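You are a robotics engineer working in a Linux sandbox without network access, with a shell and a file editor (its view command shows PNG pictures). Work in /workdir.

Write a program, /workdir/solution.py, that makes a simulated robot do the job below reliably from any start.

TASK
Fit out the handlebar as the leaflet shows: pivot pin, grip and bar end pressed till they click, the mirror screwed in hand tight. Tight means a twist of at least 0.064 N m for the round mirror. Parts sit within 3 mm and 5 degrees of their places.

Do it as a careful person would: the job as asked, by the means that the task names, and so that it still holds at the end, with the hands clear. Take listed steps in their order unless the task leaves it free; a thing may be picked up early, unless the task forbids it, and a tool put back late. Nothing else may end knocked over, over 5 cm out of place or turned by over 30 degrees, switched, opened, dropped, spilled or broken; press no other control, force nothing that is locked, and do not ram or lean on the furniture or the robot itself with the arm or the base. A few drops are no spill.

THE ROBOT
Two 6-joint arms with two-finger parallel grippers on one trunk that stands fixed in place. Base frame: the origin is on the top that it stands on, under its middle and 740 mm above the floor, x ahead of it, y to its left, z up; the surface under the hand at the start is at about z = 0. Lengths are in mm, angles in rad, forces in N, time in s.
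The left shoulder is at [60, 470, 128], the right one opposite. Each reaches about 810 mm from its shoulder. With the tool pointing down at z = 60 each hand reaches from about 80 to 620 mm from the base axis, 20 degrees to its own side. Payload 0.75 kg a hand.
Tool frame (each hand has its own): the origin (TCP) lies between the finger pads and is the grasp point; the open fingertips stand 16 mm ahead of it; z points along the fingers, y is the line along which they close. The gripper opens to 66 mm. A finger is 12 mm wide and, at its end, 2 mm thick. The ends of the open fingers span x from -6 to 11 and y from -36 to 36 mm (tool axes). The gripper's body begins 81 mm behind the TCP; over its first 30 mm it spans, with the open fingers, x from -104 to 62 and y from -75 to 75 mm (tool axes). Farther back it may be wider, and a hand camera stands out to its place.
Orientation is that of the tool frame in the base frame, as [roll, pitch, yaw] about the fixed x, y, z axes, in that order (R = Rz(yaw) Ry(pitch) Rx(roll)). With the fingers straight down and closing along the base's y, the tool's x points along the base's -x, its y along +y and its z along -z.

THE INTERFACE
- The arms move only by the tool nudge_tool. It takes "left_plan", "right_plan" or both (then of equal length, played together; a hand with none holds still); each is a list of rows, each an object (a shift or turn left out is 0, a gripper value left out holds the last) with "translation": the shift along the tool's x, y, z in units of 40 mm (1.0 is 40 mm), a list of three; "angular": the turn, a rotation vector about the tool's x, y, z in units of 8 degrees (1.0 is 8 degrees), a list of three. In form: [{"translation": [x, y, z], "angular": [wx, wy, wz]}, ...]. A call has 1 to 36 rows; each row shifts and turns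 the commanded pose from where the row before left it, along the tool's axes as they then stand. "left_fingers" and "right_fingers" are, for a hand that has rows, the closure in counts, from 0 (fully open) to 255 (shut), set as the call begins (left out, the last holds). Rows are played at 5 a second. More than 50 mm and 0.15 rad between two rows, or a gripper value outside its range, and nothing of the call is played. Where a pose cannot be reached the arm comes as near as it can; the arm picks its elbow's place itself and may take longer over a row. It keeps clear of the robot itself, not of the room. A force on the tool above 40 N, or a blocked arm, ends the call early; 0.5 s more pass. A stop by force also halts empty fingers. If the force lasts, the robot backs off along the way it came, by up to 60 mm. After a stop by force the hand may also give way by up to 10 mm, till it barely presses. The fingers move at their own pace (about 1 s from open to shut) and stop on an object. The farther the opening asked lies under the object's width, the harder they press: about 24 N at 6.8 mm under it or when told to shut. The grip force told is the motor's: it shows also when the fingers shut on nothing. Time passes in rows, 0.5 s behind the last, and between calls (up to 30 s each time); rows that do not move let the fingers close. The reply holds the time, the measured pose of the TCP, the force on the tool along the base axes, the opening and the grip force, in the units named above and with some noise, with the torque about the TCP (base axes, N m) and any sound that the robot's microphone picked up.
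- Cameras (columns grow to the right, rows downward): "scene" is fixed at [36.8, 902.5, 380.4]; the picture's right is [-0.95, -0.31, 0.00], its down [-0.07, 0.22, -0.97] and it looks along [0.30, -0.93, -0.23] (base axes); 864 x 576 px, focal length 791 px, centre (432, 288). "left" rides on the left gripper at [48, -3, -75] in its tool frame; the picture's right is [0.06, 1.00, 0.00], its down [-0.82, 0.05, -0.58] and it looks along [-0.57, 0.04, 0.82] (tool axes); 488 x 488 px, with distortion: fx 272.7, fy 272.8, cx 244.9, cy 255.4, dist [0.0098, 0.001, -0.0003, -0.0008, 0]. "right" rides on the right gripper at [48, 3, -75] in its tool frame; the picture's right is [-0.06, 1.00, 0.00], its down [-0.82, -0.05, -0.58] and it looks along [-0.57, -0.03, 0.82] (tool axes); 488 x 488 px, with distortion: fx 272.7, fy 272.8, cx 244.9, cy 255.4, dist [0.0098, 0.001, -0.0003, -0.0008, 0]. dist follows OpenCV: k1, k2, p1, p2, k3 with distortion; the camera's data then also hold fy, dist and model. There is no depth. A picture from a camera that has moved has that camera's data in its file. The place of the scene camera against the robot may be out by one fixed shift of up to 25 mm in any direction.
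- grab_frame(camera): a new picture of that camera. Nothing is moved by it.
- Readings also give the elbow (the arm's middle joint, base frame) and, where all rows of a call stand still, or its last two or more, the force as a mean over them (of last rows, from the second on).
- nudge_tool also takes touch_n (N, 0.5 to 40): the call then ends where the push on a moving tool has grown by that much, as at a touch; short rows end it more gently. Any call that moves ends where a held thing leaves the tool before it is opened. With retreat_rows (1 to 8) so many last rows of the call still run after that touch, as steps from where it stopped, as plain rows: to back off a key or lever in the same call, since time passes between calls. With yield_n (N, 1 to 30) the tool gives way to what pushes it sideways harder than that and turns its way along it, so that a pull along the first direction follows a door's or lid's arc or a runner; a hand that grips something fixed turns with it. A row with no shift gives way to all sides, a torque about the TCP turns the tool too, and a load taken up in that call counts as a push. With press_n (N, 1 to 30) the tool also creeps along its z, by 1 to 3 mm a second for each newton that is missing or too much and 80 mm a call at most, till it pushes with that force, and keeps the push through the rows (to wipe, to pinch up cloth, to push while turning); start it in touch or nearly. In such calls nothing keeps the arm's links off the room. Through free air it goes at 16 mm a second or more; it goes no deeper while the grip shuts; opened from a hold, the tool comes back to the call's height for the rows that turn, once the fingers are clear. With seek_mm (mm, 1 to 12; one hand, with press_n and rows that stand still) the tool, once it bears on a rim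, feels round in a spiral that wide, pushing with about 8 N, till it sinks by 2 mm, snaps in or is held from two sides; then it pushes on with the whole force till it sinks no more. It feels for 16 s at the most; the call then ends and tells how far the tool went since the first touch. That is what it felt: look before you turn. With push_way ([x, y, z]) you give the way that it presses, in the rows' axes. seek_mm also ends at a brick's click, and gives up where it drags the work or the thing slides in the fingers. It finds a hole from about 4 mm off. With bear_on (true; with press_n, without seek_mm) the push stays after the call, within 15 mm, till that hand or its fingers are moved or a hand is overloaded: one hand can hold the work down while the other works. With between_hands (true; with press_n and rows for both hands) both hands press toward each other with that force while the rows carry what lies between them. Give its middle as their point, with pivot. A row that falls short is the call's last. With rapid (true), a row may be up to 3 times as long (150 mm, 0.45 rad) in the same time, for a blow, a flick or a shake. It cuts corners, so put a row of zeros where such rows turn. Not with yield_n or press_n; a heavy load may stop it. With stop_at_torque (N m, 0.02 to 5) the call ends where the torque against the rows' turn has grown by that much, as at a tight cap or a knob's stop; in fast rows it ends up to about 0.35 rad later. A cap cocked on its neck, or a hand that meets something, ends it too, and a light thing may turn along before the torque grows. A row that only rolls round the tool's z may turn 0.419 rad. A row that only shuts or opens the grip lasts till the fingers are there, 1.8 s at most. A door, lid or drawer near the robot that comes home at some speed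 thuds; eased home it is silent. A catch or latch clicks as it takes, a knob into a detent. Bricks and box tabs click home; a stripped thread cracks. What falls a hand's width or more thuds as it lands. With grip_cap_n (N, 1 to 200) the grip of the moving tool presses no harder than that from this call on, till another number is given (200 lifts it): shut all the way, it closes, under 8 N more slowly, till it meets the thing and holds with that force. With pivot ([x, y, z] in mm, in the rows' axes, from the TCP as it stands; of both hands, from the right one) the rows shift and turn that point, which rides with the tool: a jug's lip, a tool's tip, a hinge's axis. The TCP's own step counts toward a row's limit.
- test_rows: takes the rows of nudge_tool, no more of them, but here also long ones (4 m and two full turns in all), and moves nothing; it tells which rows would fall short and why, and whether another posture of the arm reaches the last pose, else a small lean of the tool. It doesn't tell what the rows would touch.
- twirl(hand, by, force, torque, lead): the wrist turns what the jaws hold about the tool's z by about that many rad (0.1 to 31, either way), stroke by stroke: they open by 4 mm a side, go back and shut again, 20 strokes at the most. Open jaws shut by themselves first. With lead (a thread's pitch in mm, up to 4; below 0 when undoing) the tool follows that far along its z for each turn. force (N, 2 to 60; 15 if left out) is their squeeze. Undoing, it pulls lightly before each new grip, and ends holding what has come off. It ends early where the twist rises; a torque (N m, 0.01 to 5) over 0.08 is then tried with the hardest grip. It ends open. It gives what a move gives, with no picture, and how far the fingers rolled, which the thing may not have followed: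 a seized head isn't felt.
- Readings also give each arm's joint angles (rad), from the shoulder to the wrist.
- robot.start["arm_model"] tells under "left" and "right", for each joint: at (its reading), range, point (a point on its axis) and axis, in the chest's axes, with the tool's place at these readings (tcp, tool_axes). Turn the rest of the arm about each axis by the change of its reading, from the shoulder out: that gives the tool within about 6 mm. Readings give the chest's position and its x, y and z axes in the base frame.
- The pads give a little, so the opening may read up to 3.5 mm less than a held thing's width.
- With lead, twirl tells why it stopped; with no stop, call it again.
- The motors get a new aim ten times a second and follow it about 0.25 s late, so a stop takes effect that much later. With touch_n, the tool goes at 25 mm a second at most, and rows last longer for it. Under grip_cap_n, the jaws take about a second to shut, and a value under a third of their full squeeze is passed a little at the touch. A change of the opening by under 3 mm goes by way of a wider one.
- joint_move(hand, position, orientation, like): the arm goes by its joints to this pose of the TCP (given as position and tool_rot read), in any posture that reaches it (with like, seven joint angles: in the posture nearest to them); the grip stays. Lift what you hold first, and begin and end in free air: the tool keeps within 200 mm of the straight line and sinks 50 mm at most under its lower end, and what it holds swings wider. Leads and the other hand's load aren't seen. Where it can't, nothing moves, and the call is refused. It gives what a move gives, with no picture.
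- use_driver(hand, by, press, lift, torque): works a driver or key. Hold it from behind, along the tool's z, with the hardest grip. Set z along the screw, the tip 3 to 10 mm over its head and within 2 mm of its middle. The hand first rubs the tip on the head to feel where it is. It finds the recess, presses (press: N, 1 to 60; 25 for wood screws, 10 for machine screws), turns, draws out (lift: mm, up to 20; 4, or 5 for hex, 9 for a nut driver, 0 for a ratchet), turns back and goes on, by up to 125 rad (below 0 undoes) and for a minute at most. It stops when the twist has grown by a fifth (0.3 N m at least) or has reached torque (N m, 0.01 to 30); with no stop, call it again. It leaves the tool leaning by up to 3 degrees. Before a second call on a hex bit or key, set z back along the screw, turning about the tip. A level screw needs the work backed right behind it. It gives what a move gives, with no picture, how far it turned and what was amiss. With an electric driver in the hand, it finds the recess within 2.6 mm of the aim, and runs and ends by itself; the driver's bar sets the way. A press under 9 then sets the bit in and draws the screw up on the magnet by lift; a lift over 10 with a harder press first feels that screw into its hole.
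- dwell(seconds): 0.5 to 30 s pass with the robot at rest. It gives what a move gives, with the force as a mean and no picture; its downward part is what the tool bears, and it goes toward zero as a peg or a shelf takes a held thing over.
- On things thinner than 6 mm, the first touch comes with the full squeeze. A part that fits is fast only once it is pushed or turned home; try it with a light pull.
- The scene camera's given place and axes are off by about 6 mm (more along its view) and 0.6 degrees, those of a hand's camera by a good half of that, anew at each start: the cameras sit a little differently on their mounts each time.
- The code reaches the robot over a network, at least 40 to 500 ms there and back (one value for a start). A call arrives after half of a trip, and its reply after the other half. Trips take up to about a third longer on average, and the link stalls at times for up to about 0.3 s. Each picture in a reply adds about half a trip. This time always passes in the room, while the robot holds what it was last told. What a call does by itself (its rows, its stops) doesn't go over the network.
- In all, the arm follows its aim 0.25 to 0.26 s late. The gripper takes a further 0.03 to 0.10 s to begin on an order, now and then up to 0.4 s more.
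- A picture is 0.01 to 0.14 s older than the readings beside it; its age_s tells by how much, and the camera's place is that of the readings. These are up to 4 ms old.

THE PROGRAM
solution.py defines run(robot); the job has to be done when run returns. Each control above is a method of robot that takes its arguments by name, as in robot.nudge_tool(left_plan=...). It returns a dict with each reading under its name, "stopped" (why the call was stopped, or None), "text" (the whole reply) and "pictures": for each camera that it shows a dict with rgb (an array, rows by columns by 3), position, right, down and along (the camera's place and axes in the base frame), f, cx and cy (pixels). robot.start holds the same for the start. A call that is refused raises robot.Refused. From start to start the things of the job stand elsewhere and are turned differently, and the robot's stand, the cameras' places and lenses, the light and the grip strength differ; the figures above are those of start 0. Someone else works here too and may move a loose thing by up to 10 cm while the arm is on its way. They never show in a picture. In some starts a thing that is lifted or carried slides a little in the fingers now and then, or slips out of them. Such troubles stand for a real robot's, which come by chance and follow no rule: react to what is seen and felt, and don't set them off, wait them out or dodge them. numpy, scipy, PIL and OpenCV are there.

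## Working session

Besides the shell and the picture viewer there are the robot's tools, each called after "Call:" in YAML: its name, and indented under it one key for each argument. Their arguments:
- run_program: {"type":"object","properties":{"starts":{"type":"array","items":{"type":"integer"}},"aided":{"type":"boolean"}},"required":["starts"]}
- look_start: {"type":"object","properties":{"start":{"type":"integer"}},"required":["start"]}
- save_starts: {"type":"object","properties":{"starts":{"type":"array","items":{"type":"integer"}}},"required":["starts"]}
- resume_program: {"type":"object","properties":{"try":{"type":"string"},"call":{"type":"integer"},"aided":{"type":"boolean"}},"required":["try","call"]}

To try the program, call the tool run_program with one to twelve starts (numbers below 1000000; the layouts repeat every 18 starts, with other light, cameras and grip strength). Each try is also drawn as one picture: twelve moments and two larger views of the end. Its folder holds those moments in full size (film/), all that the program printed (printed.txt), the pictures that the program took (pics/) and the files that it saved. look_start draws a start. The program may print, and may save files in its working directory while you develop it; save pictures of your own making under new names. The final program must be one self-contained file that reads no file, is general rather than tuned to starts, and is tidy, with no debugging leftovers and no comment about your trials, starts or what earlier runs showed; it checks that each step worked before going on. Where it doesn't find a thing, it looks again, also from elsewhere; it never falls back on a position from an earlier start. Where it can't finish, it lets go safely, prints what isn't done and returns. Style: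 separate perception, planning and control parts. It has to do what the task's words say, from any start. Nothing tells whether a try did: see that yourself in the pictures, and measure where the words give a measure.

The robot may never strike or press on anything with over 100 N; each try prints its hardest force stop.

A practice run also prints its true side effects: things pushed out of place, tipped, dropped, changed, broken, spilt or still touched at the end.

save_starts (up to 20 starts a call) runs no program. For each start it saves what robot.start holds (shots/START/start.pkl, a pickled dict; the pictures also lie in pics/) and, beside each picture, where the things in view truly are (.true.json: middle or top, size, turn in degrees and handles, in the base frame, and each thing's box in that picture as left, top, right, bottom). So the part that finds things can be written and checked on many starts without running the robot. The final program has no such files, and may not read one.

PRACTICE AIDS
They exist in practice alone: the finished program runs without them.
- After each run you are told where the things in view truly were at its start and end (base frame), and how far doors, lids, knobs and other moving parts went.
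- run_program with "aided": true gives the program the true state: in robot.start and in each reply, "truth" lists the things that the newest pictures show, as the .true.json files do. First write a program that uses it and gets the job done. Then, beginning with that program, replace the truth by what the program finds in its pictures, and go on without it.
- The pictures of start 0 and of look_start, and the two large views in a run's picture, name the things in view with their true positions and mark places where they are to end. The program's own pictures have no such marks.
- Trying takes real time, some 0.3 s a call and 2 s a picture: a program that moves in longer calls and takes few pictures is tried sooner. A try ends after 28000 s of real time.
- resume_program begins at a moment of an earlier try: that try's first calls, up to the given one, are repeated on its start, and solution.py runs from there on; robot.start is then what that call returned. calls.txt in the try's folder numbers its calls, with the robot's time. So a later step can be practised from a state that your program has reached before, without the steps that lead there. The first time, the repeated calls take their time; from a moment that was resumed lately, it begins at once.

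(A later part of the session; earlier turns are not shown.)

```bash
cd /workdir; cat build.sh; wc -l src/*; cat src/i_fitting.py
```

```text
#!/bin/bash
# ./build.sh            -> final solution.py from src/
# ./build.sh dev/x.py   -> src + dev hooks + that experiment
cd /workdir
cat src/*.py > solution.py
if [ -n "$1" ]; then cat dev/hooks.py "$@" >> solution.py; fi
python -c "import ast;ast.parse(open('solution.py').read())" && wc -l solution.py
   200 src/a_geometry.py
   171 src/b_shapes.py
    81 src/b_tarm.py
   328 src/c_vision.py
   243 src/d_world.py
   246 src/e_detect.py
   503 src/f_plan.py
   198 src/g_control.py
   469 src/h_skills.py
   380 src/i_fitting.py
  2819 total
# ======================================================================================
# Skills: fitting the parts
# ======================================================================================

CLICKING = (PIN, GRIP, PLUG)
PRESS_LIMITS = {LEVER: 4, PIN: 24, RING: 8, TUBE: 10, GRIP: 24, PLUG: 28}       # N
SLACK = {kind: EX * (kind is LEVER) for kind in PARTS}      # the way in which a mouth is wider than its part
WRIST_SWING = 2.75
SCREW_GRIP, TIGHT_TWIST = 16.0, 0.2     # N and N m


def across(kind, angle):
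    """A direction square to a part's axis, in the axes of its seat; the lever's slot is tight only in height."""
    return rotation(kind.axis * angle) @ np.roll(kind.axis, 1) * ((0.3, 1, 1) if kind is LEVER else 1)


def cant(kind, distance):
    """How a part is turned on its way in: the lever meets its slot with one corner first."""
    tip = np.array(MOUTHS[kind][1])
    return shift(*tip) @ spin(EZ, (kind is LEVER) * np.clip(distance - 8, 0, 8) * DEG) @ shift(*-tip)


class Fitting(Handling):
    """Bringing a held part to its seat."""
    tight = False       # whether the mirror has been felt to be tight

    def tool_at(self, side, kind, distance, aside=(0, 0, 0)):
        target = self.seat(kind) @ shift(*kind.axis * distance + aside) @ cant(kind, distance)
        return tool_for(kind, target, self.world[kind].local, self.hands[side].pose)

    def push(self, kind, force):
        return -force * self.seat(kind)[:3, :3] @ kind.axis

    def advance(self, side, kind, distance, force=0.0, aside=(0, 0, 0), pace=4.0):
        """Moves a held part along its axis, pushing with a force; gives how far from its seat it got."""
        self.hands[side].line(self.tool_at(side, kind, distance, aside), pace, force=self.push(kind, force))
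        return self.offset(kind)[0]

    def watch(self, side, kind, slip=0.3):
        """Refits a held part, allowing for more and more slip; True if it is seen."""
        views = self.look(OTHER[side], side)[0]
        if self.by_head(kind):
            del views[side]     # its own hand's camera has only the head in view, edge on
        self.check_grip(side, kind)
        return self.world.track(views, kind, [self.slip(kind, size) for size in (slip, 4, 12)]) > 0

    def post_observer(self, side, kind, eyes):
        """Puts the free hand's camera at a new place from which it sees a part go in, clear of the working hand."""
        hand, (mouth, tip) = self.hands[side], MOUTHS[kind]
        around = np.vstack([np.eye(3), -np.eye(3), 3 * kind.axis]) * 14
        points = place(self.seat(kind), tip + kind.axis * (mouth + 12) + around)
        tools = [self.tool_at(side, kind, distance) for distance in np.linspace(0, mouth, int(mouth / 50) + 2)]
        tools.append(tools[0] @ shift(z=-HOVER))
        stroke = [solid for tool in tools for solid in arm_solids(side, tool, hand.arm.width + 14)]
        if self.by_head(kind):
            stroke += [(SWEPT_HAND, tools[0]), (SWEPT_HAND, tools[-1])]
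        if not self.go_to_see(OTHER[side], kind, points, (130, 160, 200, 250), 25, [self.eye(side), *eyes], stroke):
            self.park(OTHER[side])
        eyes.append(self.eye(OTHER[side]))

    def present(self, side, kind, eyes):
        """Brings a held part before its seat, where the cameras of both hands see it."""
        for _ in range(3):
            in_hand, plan = self.world[kind].local, self.mating_as_held(side, kind)
            if plan is None:
                raise Setback(f"the {kind.name} has turned in the fingers")
            self.travel(side, plan[0] @ shift(*kind.axis * self.way_in(kind)[2]) @ inverse(in_hand))
            self.post_observer(side, kind, eyes)
            if self.watch(side, kind, 1.5) and distance_between(in_hand, self.world[kind].local) < 25:
                return
        raise Setback(f"the {kind.name} is not seen at rest in the hand")

    def line_up(self, side, kind, aside):
        """Sets the part's leading end a little before the mouth, that far off the axis."""
        hand, (mouth, tip) = self.hands[side], MOUTHS[kind]
        for _ in range(3):
            distance, miss = self.offset(kind)
            far = distance > mouth + 12 or np.linalg.norm(miss - aside) > 4.5
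            goal = self.tool_at(side, kind, mouth + (9 if far else 3), aside)
            if far or distance_between(hand.pose, goal) > 4:
                hand.line(goal, pace=6)
            if not far:
                hand.settle(goal, self.seat(kind) @ shift(*tip + kind.axis * mouth), 0.55 + kind.axis + SLACK[kind])
            self.watch(side, kind)
            if not far and np.linalg.norm((self.offset(kind)[1] - aside) / (1 + SLACK[kind])) < 0.9:
                return

    def wiggle(self, side, kind, aside):
        """Feels round for the mouth under a light push."""
        hand, distance = self.hands[side], self.offset(kind)[0] - 1
        spiral = [aside + across(kind, angle) * (1 + angle / 5) for angle in np.linspace(0, 5 * np.pi, 30)]
        path = [self.tool_at(side, kind, distance, spot) for spot in (*spiral, aside)]
        self.rig.play({hand: hand.aims_along(path, self.push(kind, 2.5))})

    def enter(self, side, kind):
        """Gets the part's leading end in, by tries round the spot where the mouth is seen from ever new sides."""
        mouth, eyes = MOUTHS[kind][0], []
        self.present(side, kind, eyes)
        for attempt in range(5):
            if attempt or kind is MIRROR:
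                self.post_observer(side, kind, eyes)
                self.watch(side, kind)
            aside = 2.5 * SLACK[kind] + across(kind, attempt * 2 * np.pi / 3) * 1.4 * (attempt > 1)
            self.line_up(side, kind, aside)
            if self.advance(side, kind, mouth - 5, 1.5, aside) > mouth - 3.5:
                self.wiggle(side, kind, aside)
                self.advance(side, kind, mouth - 6, 2.5, aside)
            self.watch(side, kind, 1)
            if self.entered(kind):
                return
            self.advance(side, kind, mouth + 7, aside=aside)
            self.watch(side, kind, 1)
        raise Setback(f"the {kind.name} does not go in")

    def drive(self, side, kind):
        """Pushes an entered part home, harder wherever it sticks, till it clicks or stops."""
        end, force = self.way_in(kind)[0] if kind is RING else 0, 2.0
        distance = self.offset(kind)[0]
        while force <= PRESS_LIMITS[kind] and distance > -6:
            stride = 3 if force > 4 else 16 if distance > 45 else 7
            goal = max(distance - stride, end - 0.5)
            before, distance = distance, self.advance(side, kind, goal, force, pace=stride / 2)
            if force > 15:
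                self.world.loosen(STUB, flat_spread(0.7, 0.3))
            if self.rig.clicked if kind in CLICKING else distance < end + 0.8:
                return
            if before - distance < 1:
                force += 2 if kind is LEVER else 4
            elif distance > 6:
                force = max(force - 2, 2)

    def nestle_lever(self, side):
        """Pushes the lever into the corner of its slot, where its hole lies under that for the pin."""
        corner = self.seat(LEVER)[:3, :3] @ -(EX + EY)
        self.hands[side].line(self.tool_at(side, LEVER, -0.5, -EX), pace=2, force=2 * corner)

    def hang_lever(self):
        """Takes the lever to droop in its slot, as deep and turned as far as it was last known."""
        seat = self.seat(LEVER)
        known = inverse(seat) @ self.world[LEVER].pose
        hanging = flat_pose(*known[:2, 3], yaw_of(known), -0.3) @ spin(EY, 2 * DEG)
        self.world.put(LEVER, seat @ hanging, spread([1, 1, 0.3], [0.8, 0.6, 1.5]), self.world[STUB])

    def tap_ring(self, side):
        """Pushes the ring the last of its way with the fingers narrowed to either side of the bar."""
        hand, seat, width = self.hands[side], self.seat(RING), 27
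        back = inverse(seat)
        fingers = place(back @ hand.pose, hand_balls(width)[:, :3])
        lead = fingers[np.linalg.norm(fingers[:, 1:], axis=1) < 18.5, 0].min() - 2.5
        start = hand.pose
        before, home = (seat @ shift(x - lead) @ back @ start for x in (self.offset(RING)[0] + 7, -0.5))
        hand.line(before, pace=6)
        hand.grip(width)
        hand.line(home, pace=3, force=self.push(RING, 2.5))
        hand.line(seat @ shift(6) @ back @ home, pace=6)
        hand.grip(50)
        self.world.put(RING, seat @ shift(1), spread([2.5, 1, 1], 2), self.world[STUB])

    def turn_mirror(self, side, angle, force=0.0):
        """Turns the held mirror clockwise about the boss, a little at a time; True where that gets hard."""
        hand, seat, distance = self.hands[side], self.seat(MIRROR), self.offset(MIRROR)[0]
        start, width = self.upright_mirror() @ inverse(self.world[MIRROR].local), hand.arm.width
        near_end = distance < 1.3 if angle > 0 else distance > 3.5
        marks = np.linspace(0, angle, int(abs(angle) / (0.3 if near_end else 0.8)) + 2)
        for first, last in zip(marks, marks[1:]):
            hand.follow([seat @ spin(EZ, -turn) @ inverse(seat) @ start for turn in np.linspace(first, last, 5)],
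                        pace=28, force=self.push(MIRROR, force))
            if abs(hand.arm.torque[2]) > TIGHT_TWIST or hand.arm.width > width + 2:
                return True
        return False

    def regrip_mirror(self, side, wrist=-1.3):
        """Lets the mirror stand, turns the wrist over it to near an angle and takes it again."""
        hand, body = self.hands[side], self.world[MIRROR]
        self.let_go(side, MIRROR, self.world[STUB])
        over = shift(z=HOVER)
        hold = min(head_holds(), key=lambda hold: abs(hand.joints_for(body.pose @ hold.tool)[5] - wrist))
        above = over @ hand.pose
        hand.follow([*straight_path(hand.pose, above),
                     *joint_path(side, solve_joints(side, np.array([above, over @ body.pose @ hold.tool])))], pace=28)
        self.stand_mirror()
        if not (self.sees(MIRROR, OTHER[side], side) and self.entered(MIRROR)):
            raise Setback("the mirror does not stand in the boss")
        hand.line(body.pose @ hold.tool)
        hand.grip(0, SCREW_GRIP)
        if abs(hand.arm.width - hold.width) > 3.5:
            raise Setback("the fingers missed the mirror")
        self.world.put(MIRROR, body.pose, spread(1, 1), hand.arm)

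    def facing(self):
        """How far the mirror is turned from the way it is to look."""
        return yaw_of(inverse(self.seat(MIRROR)) @ self.world[MIRROR].pose)

    def upright_mirror(self):
        """The mirror's pose upright in the boss, as deep and turned as far as it is known to be."""
        return self.seat(MIRROR) @ shift(z=self.offset(MIRROR)[0]) @ spin(EZ, self.facing())

    def stand_mirror(self):
        self.world.put(MIRROR, self.upright_mirror(), spread([0.5, 0.5, 1.2], [1, 1, 5]), self.world[STUB])

    def start_thread(self, side):
        """Presses the mirror onto its thread. If it has sunk in the fingers, it is taken anew after a first turn."""
        self.advance(side, MIRROR, 3, 5)
        self.threaded = True
        if self.head_depth() > 18:
            self.turn_mirror(side, 0.7, 3)
            self.regrip_mirror(side)

    def screw_in(self, side):
        """Turns the mirror stroke by stroke, with a light push at first; where it binds, it is eased back."""
        arm, turned = self.world.arms[side], 0.0
        if not self.threaded:
            self.start_thread(side)
        for _ in range(16):
            wrist = arm.joints[5]
            if self.turn_mirror(side, WRIST_SWING - wrist, 3 * (turned < 5)):
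                self.tight = self.offset(MIRROR)[0] < 3
                if self.tight:
                    return
                self.turn_mirror(side, -min(0.6, arm.joints[5] - wrist))
            turned += arm.joints[5] - wrist
            self.regrip_mirror(side)
        raise Setback("the mirror does not get tight")

    def unscrew(self, side):
        """Turns the mirror back under a light pull till it comes free, and lifts it out."""
        self.post_observer(side, MIRROR, [])
        self.tight = False
        for _ in range(14):
            self.turn_mirror(side, min(-np.pi / 2 - self.world.arms[side].joints[5], -0.1), -5)
            if not self.entered(MIRROR):
                return self.lift(side, MIRROR)
            self.regrip_mirror(side, np.pi / 2)
        raise Setback("the mirror does not come out")


# ======================================================================================
# The job
# ======================================================================================

TRIES = 8
FACING_LIMIT = 4.2 * DEG
PIN_ON_LEVER = 11.0     # a pin that stands higher than this over its seat has missed the lever's hole


class Job(Fitting):
    def find_loose_parts(self):
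        for kind in (LEVER, PIN):
            if not self.world[kind].known:
                self.world[kind].lead = self.world[LEVER_BOARD].position
                self.find(kind)

    def fitted(self, kind):
        distance, aside = self.offset(kind)
        if kind in (*CLICKING, MIRROR):
            fast = self.tight and abs(self.facing()) < FACING_LIMIT if kind is MIRROR else self.rig.clicked
            return self.entered(kind) and distance < 4.5 and fast
        slant = 10 if kind is RING else 5       # the tube presses the ring flat
        return abs(distance) < 2.2 and np.linalg.norm(aside) < 2.5 and self.slant(kind) < slant * DEG

    def fit(self, kind):
        if not self.holder(kind):
            self.locate(kind)
            if self.fitted(kind):
                return
            if kind is PIN and self.entered(PIN) and self.offset(PIN)[0] > PIN_ON_LEVER:
                self.put_in(LEVER)
                self.locate(PIN)
        self.put_in(kind)

    def put_in(self, kind):
        side = self.fetch(kind)
        if self.by_head(kind) and self.tight:       # its thread has caught late, so it looks the wrong way
            self.unscrew(side)
        if self.entered(kind):
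            self.post_observer(side, kind, [])
        else:
            self.rig.clicked = self.threaded = self.tight = False
            self.enter(side, kind)
        if self.by_head(kind):
            self.screw_in(side)
        elif kind is MIRROR:    # held by the stem, it is left standing in the boss and taken by the head
            self.let_go(side, kind, self.world[STUB])
            self.draw_back(side)
            self.stand_mirror()
            return self.put_in(kind)
        else:
            self.drive(side, kind)
            if kind is LEVER:
                self.nestle_lever(side)
            self.watch(side, kind, 1)
            if not self.entered(kind):
                raise Setback(f"the {kind.name} has gone astray")
        self.let_go(side, kind, self.world[STUB])
        if kind is LEVER:
            self.hang_lever()
        if kind is RING:
            self.tap_ring(side)
        self.draw_back(side)
        self.world.loosen(kind, spread(2 * kind.axis, 0))
        if not (self.sees(kind, OTHER[side], side) and self.fitted(kind)):
            raise Setback(f"the {kind.name} is not home")

    def near_seat(self, kind):
        distance, aside = self.offset(kind)
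        return -6 < distance < self.way_in(kind)[2] and np.linalg.norm(aside) < 10

    def steady_hand(self, side):
        """Brings a hand out of touch, and notes what it has lost."""
        hand = self.hands[side]
        for kind in self.held(side):
            if self.lost(side, kind) and self.entered(kind):
                self.world.put(kind, self.world[kind].pose, spread(3, 3), self.world[STUB])
            elif self.lost(side, kind):
                self.world.forget(kind)
            elif self.near_seat(kind) and not self.entered(kind):
                self.advance(side, kind, self.way_in(kind)[2])
            else:
                hand.relax()
        if not self.held(side) and hand.arm.width < OPEN - 3:
            hand.grip(hand.arm.width + 10)
            self.draw_back(side, 25)

    def recover(self):
        """Brings the hands and the belief back into a state from which a step can start again."""
        self.rig.call("dwell", seconds=1.5)
        for side in SHOULDERS:
            self.steady_hand(side)
        stub, free = self.world[STUB], [side for side in SHOULDERS if not self.held(side)]
        if stub.known:
            before = stub.pose
            self.world.loosen(STUB, flat_spread(1.5, 0.7))
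            if not self.look(*SHOULDERS)[1] and not self.check_stub(free[0]):
                self.find(STUB)
            if distance_between(before, stub.pose) > 30 and len(free) == 2:
                self.arrange_stub()

    def attempt(self, name, step):
        tries = 0
        while tries < TRIES:
            try:
                if tries:
                    self.recover()
                step()
                return True
            except Setback as setback:
                print(f"{name}: {setback}")
                tries += setback.tries
        return False

    def give_up(self, side, kind):
        """Leaves a held part in its seat or on the mat, if need be by way of the other hand."""
        if self.entered(kind):
            self.let_go(side, kind, self.world[STUB])
            self.draw_back(side)
        elif not (self.lay_down(side, kind)
                  or self.hand_over(side, kind, passing_holds(kind)) and self.lay_down(OTHER[side], kind)):
            raise Setback(f"no room to lay the {kind.name} down")

    def clear_hands(self):
        for side in SHOULDERS:
            for kind in self.held(side):
                self.give_up(side, kind)
        for side in SHOULDERS:
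            self.park(side)

    def carry_out(self):
        steps = [("find the stub and the boards", self.survey), ("find the loose parts", self.find_loose_parts),
                 ("turn the stub to the arms", self.arrange_stub)]
        steps += [(f"fit the {kind.name}", functools.partial(self.fit, kind)) for kind in PARTS]
        steps += [("check the lever", functools.partial(self.fit, LEVER))]
        while steps and self.attempt(*steps[0]):
            steps.pop(0)
        if not self.attempt("clear the hands", self.clear_hands):
            steps.append(("clear the hands", None))
        print("Not done: " + "; ".join(name for name, _ in steps) if steps else "The handlebar is fitted out.")


def run(robot):
    Job(robot).carry_out()
```

```bash
cd /workdir; cat src/h_skills.py
```

```text
# ======================================================================================
# Skills: moving about, looking, taking and letting go
# ======================================================================================

FIXTURES = (GRIP_BOARD, LEVER_BOARD, STUB, LEAFLET)
WORKERS = {LEVER: "left", PIN: "left", RING: "right", TUBE: "right", GRIP: "right", PLUG: "right", MIRROR: "left"}
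UNEXPLORED = [box((100, 700), (-520, 520), (0, 190), "mat"), box((560, 700), (-340, 300), (0, 270), "mat")]
SURVEY = ((310, 290, 285, -0.6, 20), (265, 185, 260, -1.1, 10))     # x, y, z, yaw and tilt of the left hand
SEARCH_SPOTS = np.array([(x, y, 10.0) for x in (140, 320, 500) for y in range(-475, 476, 190)])
CLOSE_RANGES, WIDE_RANGES = (170, 200, 240), (370, 330, 420)


def overhead(side, x, y, z, yaw, tilt_deg):
    """A tool pose high over the bench, given for the left hand and mirrored for the right."""
    sign = np.sign(SHOULDERS[side][1])
    return flat_pose(x, y * sign, yaw * sign, z) @ spin(EY, tilt_deg * DEG) @ DOWNWARD


def parking(side):
    return overhead(side, 300, 380, 280, -0.4, 0)


def side_for(kind, point):
    """The arm that looks for a thing at a point: the one that is to fit it, unless the other is much nearer."""
    bias = {"left": 200, "right": -200}.get(WORKERS.get(kind), 0)
    return "left" if point[1] + bias > 0 else "right"


class Moving:
    """Collision-free moves of the hands."""

    def __init__(self, robot):
        self.rig = Rig(robot)
        self.world, self.hands = self.rig.world, self.rig.hands

    def held(self, side):
        return [kind for kind in PARTS if self.world[kind].parent is self.world.arms[side]]

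    def holder(self, kind):
        return next((side for side in SHOULDERS if kind in self.held(side)), None)

    def obstacles(self, side):
        unexplored = [(UNEXPLORED, np.eye(4))] * (not all(self.world[kind].known for kind in FIXTURES))
        return self.world.solids(self.held(side)) + self.world.arms[OTHER[side]].solids() + unexplored

    def way_to(self, side, goal):
        hand = self.hands[side]
        balls = hand_balls(round(hand.arm.width))
        for kind in self.held(side):
            balls = with_part(balls, kind, self.world[kind].local)
        return plan_path(side, hand.pose, goal, balls, self.obstacles(side))

    def reach(self, side, goal, make_way=True):
        """Moves a hand through free air; the other, if empty, makes way if it has to. False if there is no way."""
        path, other = self.way_to(side, goal), OTHER[side]
        if not path and make_way and not self.held(other) and self.reach(other, parking(other), make_way=False):
            path = self.way_to(side, goal)
        if path:
            self.hands[side].travel(path)
        return bool(path)

    def travel(self, side, goal, make_way=True):
        if not self.reach(side, goal, make_way):
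            raise Setback(f"no free way for the {side} hand")

    def park(self, side):
        """Takes an empty hand out of the way."""
        if not self.held(side) and distance_between(self.hands[side].pose, parking(side)) > 30:
            self.travel(side, parking(side))


class Looking(Moving):
    """Finding things and keeping track of them."""

    def __init__(self, robot):
        super().__init__(robot)
        self.eyes = {kind: [] for kind in self.world.bodies}    # the places from which each thing has been studied

    def look(self, *sides):
        """Takes pictures and refits the fixtures to them; gives the views, and whether the stub was in one."""
        views = self.rig.pictures(*sides)
        seen = {kind for kind in (STUB, LEVER_BOARD, GRIP_BOARD) for side, view in views.items()
                if self.world[kind].known and self.world.observe(view, side, kind).taken}
        return views, STUB in seen

    def sees(self, kind, *sides):
        return refind(self.world, self.look(*sides)[0], kind)

    def eye(self, side, tool=None):
        arm = self.world.arms[side]
        return place(arm.pose if tool is None else tool, arm.mount[:3, 3])

    def go_to_see(self, side, kind, points, ranges, height, unlike=(), reserved=()):
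        """Takes a hand's camera to where it sees points of a thing; False if there is no such place."""
        unlike = list(unlike)
        for _ in range(3):
            covers = [*self.world.solids((kind, STAND)), *self.world.arms[OTHER[side]].solids(), *reserved]
            solids = [*self.obstacles(side), *reserved]
            goal = plan_vantage(self.world.arms[side], np.array(points), ranges, solids, covers, height, unlike)
            if goal is None or self.reach(side, goal):
                return goal is not None
            unlike.append(self.eye(side, goal))
        return False

    def go_to_study(self, side, kind, where, height):
        """Takes a hand's camera close to a thing, from another side than the last times."""
        points = place(where, part_points(kind))
        ranges = CLOSE_RANGES if kind in PARTS else WIDE_RANGES
        there = self.go_to_see(side, kind, points[::len(points) // 24 + 1], ranges, height, self.eyes[kind][-2:])
        self.eyes[kind].append(self.eye(side))
        return there

    def overview(self, side, spot, height=70, unlike=()):
        """Looks at the bench round a spot and checks the fixtures; gives the views and what was seen."""
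        if spot[1] * np.sign(SHOULDERS[side][1]) < 250:
            self.park(OTHER[side])
        points = spot + 90 * np.array([0 * EZ, EX, EY, -EX, -EY])
        if not self.go_to_see(side, STUB, points, WIDE_RANGES, height, unlike):
            return {}, []
        views = self.rig.pictures(side)
        return views, [kind for kind in FIXTURES if recognise(self.world, views, kind)]

    def survey(self):
        """Finds the fixtures, and has both cameras see the stub so that both arms agree on it."""
        witnesses = set()
        for spot in SURVEY:
            for side in SHOULDERS:
                self.travel(side, overhead(side, *spot))
            views = self.rig.pictures(*SHOULDERS)
            witnesses |= {kind: recognise(self.world, views, kind) for kind in FIXTURES}[STUB]
        for kind in FIXTURES:
            if not self.world[kind].known:
                self.find(kind)
        for side in sorted(set(SHOULDERS) - witnesses):
            if not self.check_stub(side):
                raise Setback("the stub is not seen")

    def check_stub(self, side):
        """Sees the stub anew with one camera, also where it has been moved; False if it is not seen."""
        eyes = []
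        while len(eyes) < 3 and STUB not in self.overview(side, self.world[STUB].position, unlike=eyes)[1]:
            eyes.append(self.eye(side))
        return len(eyes) < 3

    def find(self, kind):
        """Searches the bench outward from where a thing was last, steeply and then more aslant."""
        near = np.r_[np.clip(self.world[kind].position[:2], BENCH[0] + 100, BENCH[1] - 100), 10]
        spots = [near, *SEARCH_SPOTS[np.argsort(np.linalg.norm(SEARCH_SPOTS - near, axis=1))]]
        rounds = [(65, spots[:4]), (45, spots[:3]), (65, spots[4:]), (45, spots[3:])]
        decoys = []
        for height, spot in [(height, spot) for height, some in rounds for spot in some]:
            side = side_for(None, spot)
            views, seen = self.overview(side, spot, height)
            if kind in seen:
                return
            for sighting in sightings(self.world, views[side], side, kind)[:3] if views else ():
                point = sighting.spot[:3, 3]
                merits = [merit + 0.05 for decoy, merit in decoys if np.linalg.norm(point - decoy) < 25]
                if sighting.merit > max(merits, default=WEAK_MERIT):
                    if self.confirm(kind, sighting):
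                        return
                    decoys.append((point, sighting.merit))
        raise Setback(f"the {kind.name} was not found", tries=3)

    def confirm(self, kind, sighting):
        """Looks at a sighting from two sides, and adopts the thing if it is there."""
        side = side_for(None, sighting.pose[:3, 3])
        for height in (65, 45):
            if self.go_to_study(side, kind, sighting.pose, height):
                best = best_sighting(self.world, self.look(side)[0], kind, FAIR_MERIT if kind in PARTS else SURE_MERIT)
                if best:
                    adopt(self.world, kind, best)
                    return True
        return False

    def study(self, kind):
        """Takes a close look, or two, at where a part is believed to be; True if it is there."""
        body = self.world[kind]
        for _ in range(2 * body.known):
            side = side_for(kind, body.position)
            self.world.loosen(kind, self.world.play(kind, 1.5, 1))
            if self.go_to_study(side, kind, body.pose, 55) and self.sees(kind, side):
                return True
        return False

    def locate(self, kind):
        """Makes sure where a part lies: by a close look where it is believed to be, else by a search."""
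        if not self.study(kind):
            self.find(kind)
            self.study(kind)


# How far from its seat each part first meets the stub, and where on the part that happens.
MOUTHS = {LEVER: (20.9, (-8.9, -9, 0)), PIN: (22.1, (0, 0, -16.5)), RING: (126.3, (-2.5, 0, 0)),
          TUBE: (121.3, (-59.5, 0, 0)), GRIP: (114.0, (-59, 0, 0)), PLUG: (29.7, (-28, 0, 0)),
          MIRROR: (10.0, (0, 0, 0))}
STAGING = 22.0


class Handling(Looking):
    """Taking parts, passing them on and letting them go, and sliding the stub."""

    def __init__(self, robot):
        super().__init__(robot)
        self.tried = {kind: [] for kind in PARTS}       # the tool poses at which each part has been gripped
        self.threaded = False       # whether the mirror has been turned in the boss

    def seat(self, kind):
        return self.world[STUB].pose @ kind.seat

    def offset(self, kind):
        """How far a part is from its seat along its axis, and how far its leading end is off that axis."""
        tip = np.array(MOUTHS[kind][1])
        miss = place(inverse(self.seat(kind)) @ self.world[kind].pose, tip) - tip
        return miss @ kind.axis, miss - (miss @ kind.axis) * kind.axis

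    def slant(self, kind):
        """The angle between a part and its seat."""
        turn = inverse(self.seat(kind)) @ self.world[kind].pose
        if kind is LEVER:
            return np.linalg.norm(rotation_vector(turn))
        return np.arccos(np.clip(kind.axis @ turn[:3, :3] @ kind.axis, -1, 1))

    def entered(self, kind):
        distance, aside = self.offset(kind)
        return -6 < distance < MOUTHS[kind][0] - 3.5 and np.linalg.norm(aside) < 6 and self.slant(kind) < 20 * DEG

    def under_way(self, kind):
        """Whether a part that is taken up again can go on from where it is."""
        return self.entered(kind) and (kind is not MIRROR or self.threaded)

    def way_in(self, kind):
        """The distances from the seat at which the hand has to be clear."""
        mouth = MOUTHS[kind][0]
        return {RING: 8.0, PIN: 0.0}.get(kind, 1.5), mouth, mouth + STAGING

    def mating(self, side, kind, in_hand, width, least):
        return plan_mating(side, kind, self.seat(kind), in_hand, self.way_in(kind), width + 8,
                           self.world.solids([kind]), least)

    def mating_as_held(self, side, kind):
        return self.mating(side, kind, self.world[kind].local, self.hands[side].arm.width, -2.5)

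    def fitting_holds(self, side, kind):
        """The holds in which an arm can bring a part to its seat, with the cost of that."""
        standing = kind is MIRROR and self.entered(kind)
        if standing and self.threaded:
            return head_holds()
        options = head_holds() if standing else holds(kind)
        plans = [(hold, self.mating(side, kind, inverse(hold.tool), hold.width, 0.5)) for hold in options]
        return [replace(hold, cost=hold.cost + plan[1]) for hold, plan in plans if plan]

    def pick_plan(self, side, kind, options):
        giver = self.world.arms[OTHER[side]].solids() if self.holder(kind) else []
        return plan_pick(side, kind, self.world[kind].pose, options, self.world.solids([kind]) + giver,
                         self.tried[kind])

    def hover(self, side, kind, options):
        """Puts the open hand before a part, and gives the hold for it."""
        body = self.world[kind]
        for _ in range(3):
            hold = self.pick_plan(side, kind, options)
            if hold is None:
                raise Setback(f"no way to take the {kind.name}")
            planned = body.pose @ hold.tool
            self.travel(side, planned @ shift(z=-HOVER))
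            if not self.sees(kind, side):
                raise Setback(f"the {kind.name} is not where it was")
            if distance_between(body.pose @ hold.tool, planned) < 8:
                return hold
        raise Setback(f"the {kind.name} does not stay put")

    def take(self, side, kind, options):
        hand, hold = self.hands[side], self.hover(side, kind, options)
        goal = self.world[kind].pose @ hold.tool
        other = [(shape, shift(z=FAR) @ where) for shape, where in self.world.arms[OTHER[side]].solids()]
        if clearances(side, shift(z=FAR) @ goal[None], hand_balls(OPEN), other)[0] < 15:
            self.park(OTHER[side])
        self.tried[kind].append(goal)
        hand.grip(hold.opening)
        hand.line(goal @ shift(z=-14))
        hand.settle(goal @ shift(z=-14), within=1.2, tries=3)
        hand.line(goal, pace=6)
        hand.settle(goal, within=0.9, tries=3)
        hand.grip(0)
        if abs(hand.arm.width - hold.width + 1) > 3.5:
            self.world.loosen(kind, spread(4, 4))
            hand.grip(hold.opening)
            hand.line(goal @ shift(z=-HOVER))
            raise Setback(f"the fingers missed the {kind.name}")
        pads = shift(PAD_X, 0, PAD_Z)
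        slip = step_between(goal @ pads, hand.pose @ pads) * (1, 0, 1, kind is LEVER, 1, 0)
        in_hand = inverse(hold.tool @ pads @ step_pose(slip) @ inverse(pads))
        self.world.put(kind, hand.pose @ in_hand, np.zeros((6, 6)), hand.arm)
        self.world.loosen(kind, self.slip(kind, 1.5) + spread(0.4, 0))

    def pick_up(self, kind):
        """Takes a part, in a hold in which it can be fitted if there is one."""
        worker = WORKERS[kind]
        for side, fitting in ((worker, True), (OTHER[worker], True), (OTHER[worker], False), (worker, False)):
            options = self.fitting_holds(side, kind) if fitting else passing_holds(kind)
            if self.pick_plan(side, kind, options):
                self.take(side, kind, options)
                if not self.under_way(kind):
                    self.lift(side, kind)
                return
        raise Setback(f"no way to take the {kind.name}")

    def lift(self, side, kind):
        """Raises a part straight up, and farther if it has stayed behind."""
        hand, height = self.hands[side], self.world[kind].position[2] + LIFT
        for _ in range(2):
            rise = height - self.world[kind].position[2]
            if rise > 0.4 * LIFT:
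                hand.line(shift(z=rise) @ hand.pose, pace=8)
                self.check_grip(side, kind)

    def pass_on(self, side, kind):
        """Lays a part down, or hands it to the other arm, so that it can be taken in a better way."""
        fitting = {taker: self.fitting_holds(taker, kind) for taker in SHOULDERS}
        for takers in (fitting, {OTHER[side]: passing_holds(kind)}):
            if self.lay_down(side, kind, takers):
                return self.locate(kind)
            if self.hand_over(side, kind, takers[OTHER[side]]):
                return
        raise Setback(f"the {kind.name} cannot be fitted as it is held")

    def fetch(self, kind):
        """Gets a part that has been located into a hand that can fit it; gives that hand's side."""
        for _ in range(6):
            side = self.holder(kind)
            if side is None:
                self.pick_up(kind)
            elif self.entered(kind) or self.mating_as_held(side, kind):
                return side
            else:
                self.pass_on(side, kind)
        raise Setback(f"the {kind.name} is not got into a fit hold")

    def hand_over(self, side, kind, options):
        """Passes a part to the other hand in the air; False if that can take it in none of these holds."""
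        hand, solids = self.hands[side], self.world.solids([kind])
        goal, options = plan_offer(side, kind, self.world[kind].local, hand.arm.width, solids, options)
        if goal is None:
            return False
        self.park(OTHER[side])
        self.travel(side, goal)
        self.check_grip(side, kind)
        self.world.loosen(kind, self.slip(kind, 2))
        self.take(OTHER[side], kind, options)
        hand.grip(hand.arm.width + 14)
        self.draw_back(side)
        return True

    def lay_down(self, side, kind, takers=None):
        """Lays a part on the mat; False if there is no room, or none where one of the takers gets at it."""
        hand = self.hands[side]
        goal = plan_lay_down(side, kind, self.world[kind].local, hand.arm.width, self.world.solids([kind]), takers)
        if goal is None:
            return False
        self.travel(side, shift(z=LIFT) @ goal)
        hand.line(goal, pace=6)
        self.let_go(side, kind)
        self.draw_back(side)
        self.world.loosen(kind, spread(4, 4))
        return True

    def lost(self, side, kind):
        return self.hands[side].arm.width < 0.5 * min(hold.width for hold in passing_holds(kind))

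    def check_grip(self, side, kind):
        if self.lost(side, kind):
            raise Setback(f"the {kind.name} has slipped out")
        if self.by_head(kind):
            self.gauge_mirror(side)

    def by_head(self, kind):
        return by_head(kind, self.world[kind].local)

    def head_depth(self):
        """How far the middle of the held mirror's head lies ahead of the TCP."""
        return place(self.world[MIRROR].local, MIRROR_HEAD * EZ)[2]

    def gauge_mirror(self, side):
        """The head thins toward its rim, so the opening tells if the mirror has sunk between the pads."""
        thinning = HEAD_WIDTH - self.hands[side].arm.width
        sunk = PAD_Z + np.sqrt(max(thinning, 0) / HEAD_CURVE) - self.head_depth()
        if thinning > 0.7 and sunk > 6:
            self.world[MIRROR].local = shift(z=sunk) @ self.world[MIRROR].local
            self.world.loosen(MIRROR, spread([1, 1, 4], 0.5))

    def slip(self, kind, size):
        """The covariance of a held part's sliding between the pads by about so many mm, and turning there."""
        doubt = spread([size, 0.12, size], np.array([1.5 if kind is LEVER else 0.9, 1.5, 0.6]) * size)
        return carried(doubt, shift(-PAD_X, 0, -PAD_Z) @ self.world[kind].local)

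    def let_go(self, side, kind, parent=None):
        """Opens the fingers a little, so that the part stays where it is."""
        hand = self.hands[side]
        hand.relax()
        self.world.put(kind, self.world[kind].pose, spread(1.5, 2), parent)
        hand.grip(OPEN if kind is MIRROR else hand.arm.width + 14)

    def draw_back(self, side, distance=HOVER):
        hand = self.hands[side]
        hand.line(hand.pose @ shift(z=-distance), pace=10)
        hand.grip(OPEN)

    def stub_spot(self):
        where = self.world[STUB].pose
        return np.r_[where[:2, 3], yaw_of(where)]

    def arrange_stub(self):
        """Slides the stub to where both arms can work on it, in as few holds as will do."""
        for _ in range(6):
            mast = rolls(PIN, 24)[:, :2, 0] * 62
            fixed = [ground_points(kind, self.world[kind].pose) for kind in (LEVER_BOARD, GRIP_BOARD, LEAFLET)]
            loose = [ground_points(kind, self.world[kind].pose) for kind in PARTS
                     if self.world[kind].known and self.world[kind].parent is None]
            spots = plan_slide(self.stub_spot(), np.vstack([mast, *fixed]), np.vstack([mast, *loose]))
            if np.linalg.norm((spots[-1] - spots[0]) / WORKING_RANGE) < 0.7:
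                return
            path = [flat_pose(*spot) for spot in spots]
            riders = [kind for kind in PARTS if self.world[kind].parent is self.world[STUB]]
            solids = self.world.solids([STUB, *riders])
            for count in range(len(path), 2, -2):
                chosen = plan_two_holds(path[:count], solids)
                if chosen:
                    self.slide_stub(path[:count], chosen)
                    break
            else:
                raise Setback("no way to hold the stub")
        raise Setback("the stub does not get to its working spot")

    def slide_stub(self, path, chosen):
        stub = self.world[STUB]
        for index, (side, hold) in enumerate(chosen.items()):
            self.travel(side, stub.pose @ hold.tool @ shift(z=-HOVER), make_way=index == 0)
        if not self.look(*chosen)[1] or distance_between(stub.pose, path[0]) > 15:
            raise Setback("the stub is not where it was")
        for side, hold in chosen.items():
            self.hands[side].line(stub.pose @ hold.tool)
            self.hands[side].settle(stub.pose @ hold.tool, within=1.5, turn=1.5 * DEG, tries=2)
        path = np.array([stub.pose, *paced(path, 5)])
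        places = [hold.tool[0, 3] for hold in chosen.values()]
        forces = np.array([sliding_forces(step, places) for step in map(step_between, path, path[1:])])
        try:
            for side in chosen:
                self.hands[side].grip(0)
            aims = {}
            for index, (side, hold) in enumerate(chosen.items()):
                hand = self.hands[side]
                aims[hand] = [hand.aims_along([where @ hold.tool], where[:3, :3] @ force)[0]
                              for where, force in zip(path[1:], forces[:, index])]
            self.rig.play(aims)
        finally:
            post, bar = (self.hands[side].pose @ inverse(hold.tool) for side, hold in chosen.items())
            post, bar = place(post, (-121, 0, 84)), place(bar, (55, 0, BAR_Z))
            yaw = np.arctan2(*(bar - post)[1::-1])
            self.world.put(STUB, flat_pose(*post[:2], yaw) @ shift(121), flat_spread(6, 3))
            self.rig.play({hand: [hand.rest(hand.arm.joints)] for hand in self.hands.values()})
            for side in chosen:
                self.hands[side].grip(OPEN)
            for side in chosen:
                self.hands[side].line(self.hands[side].pose @ shift(z=-HOVER))
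        if not self.look(*chosen)[1]:
            raise Setback("the stub is not where it was slid to")
```

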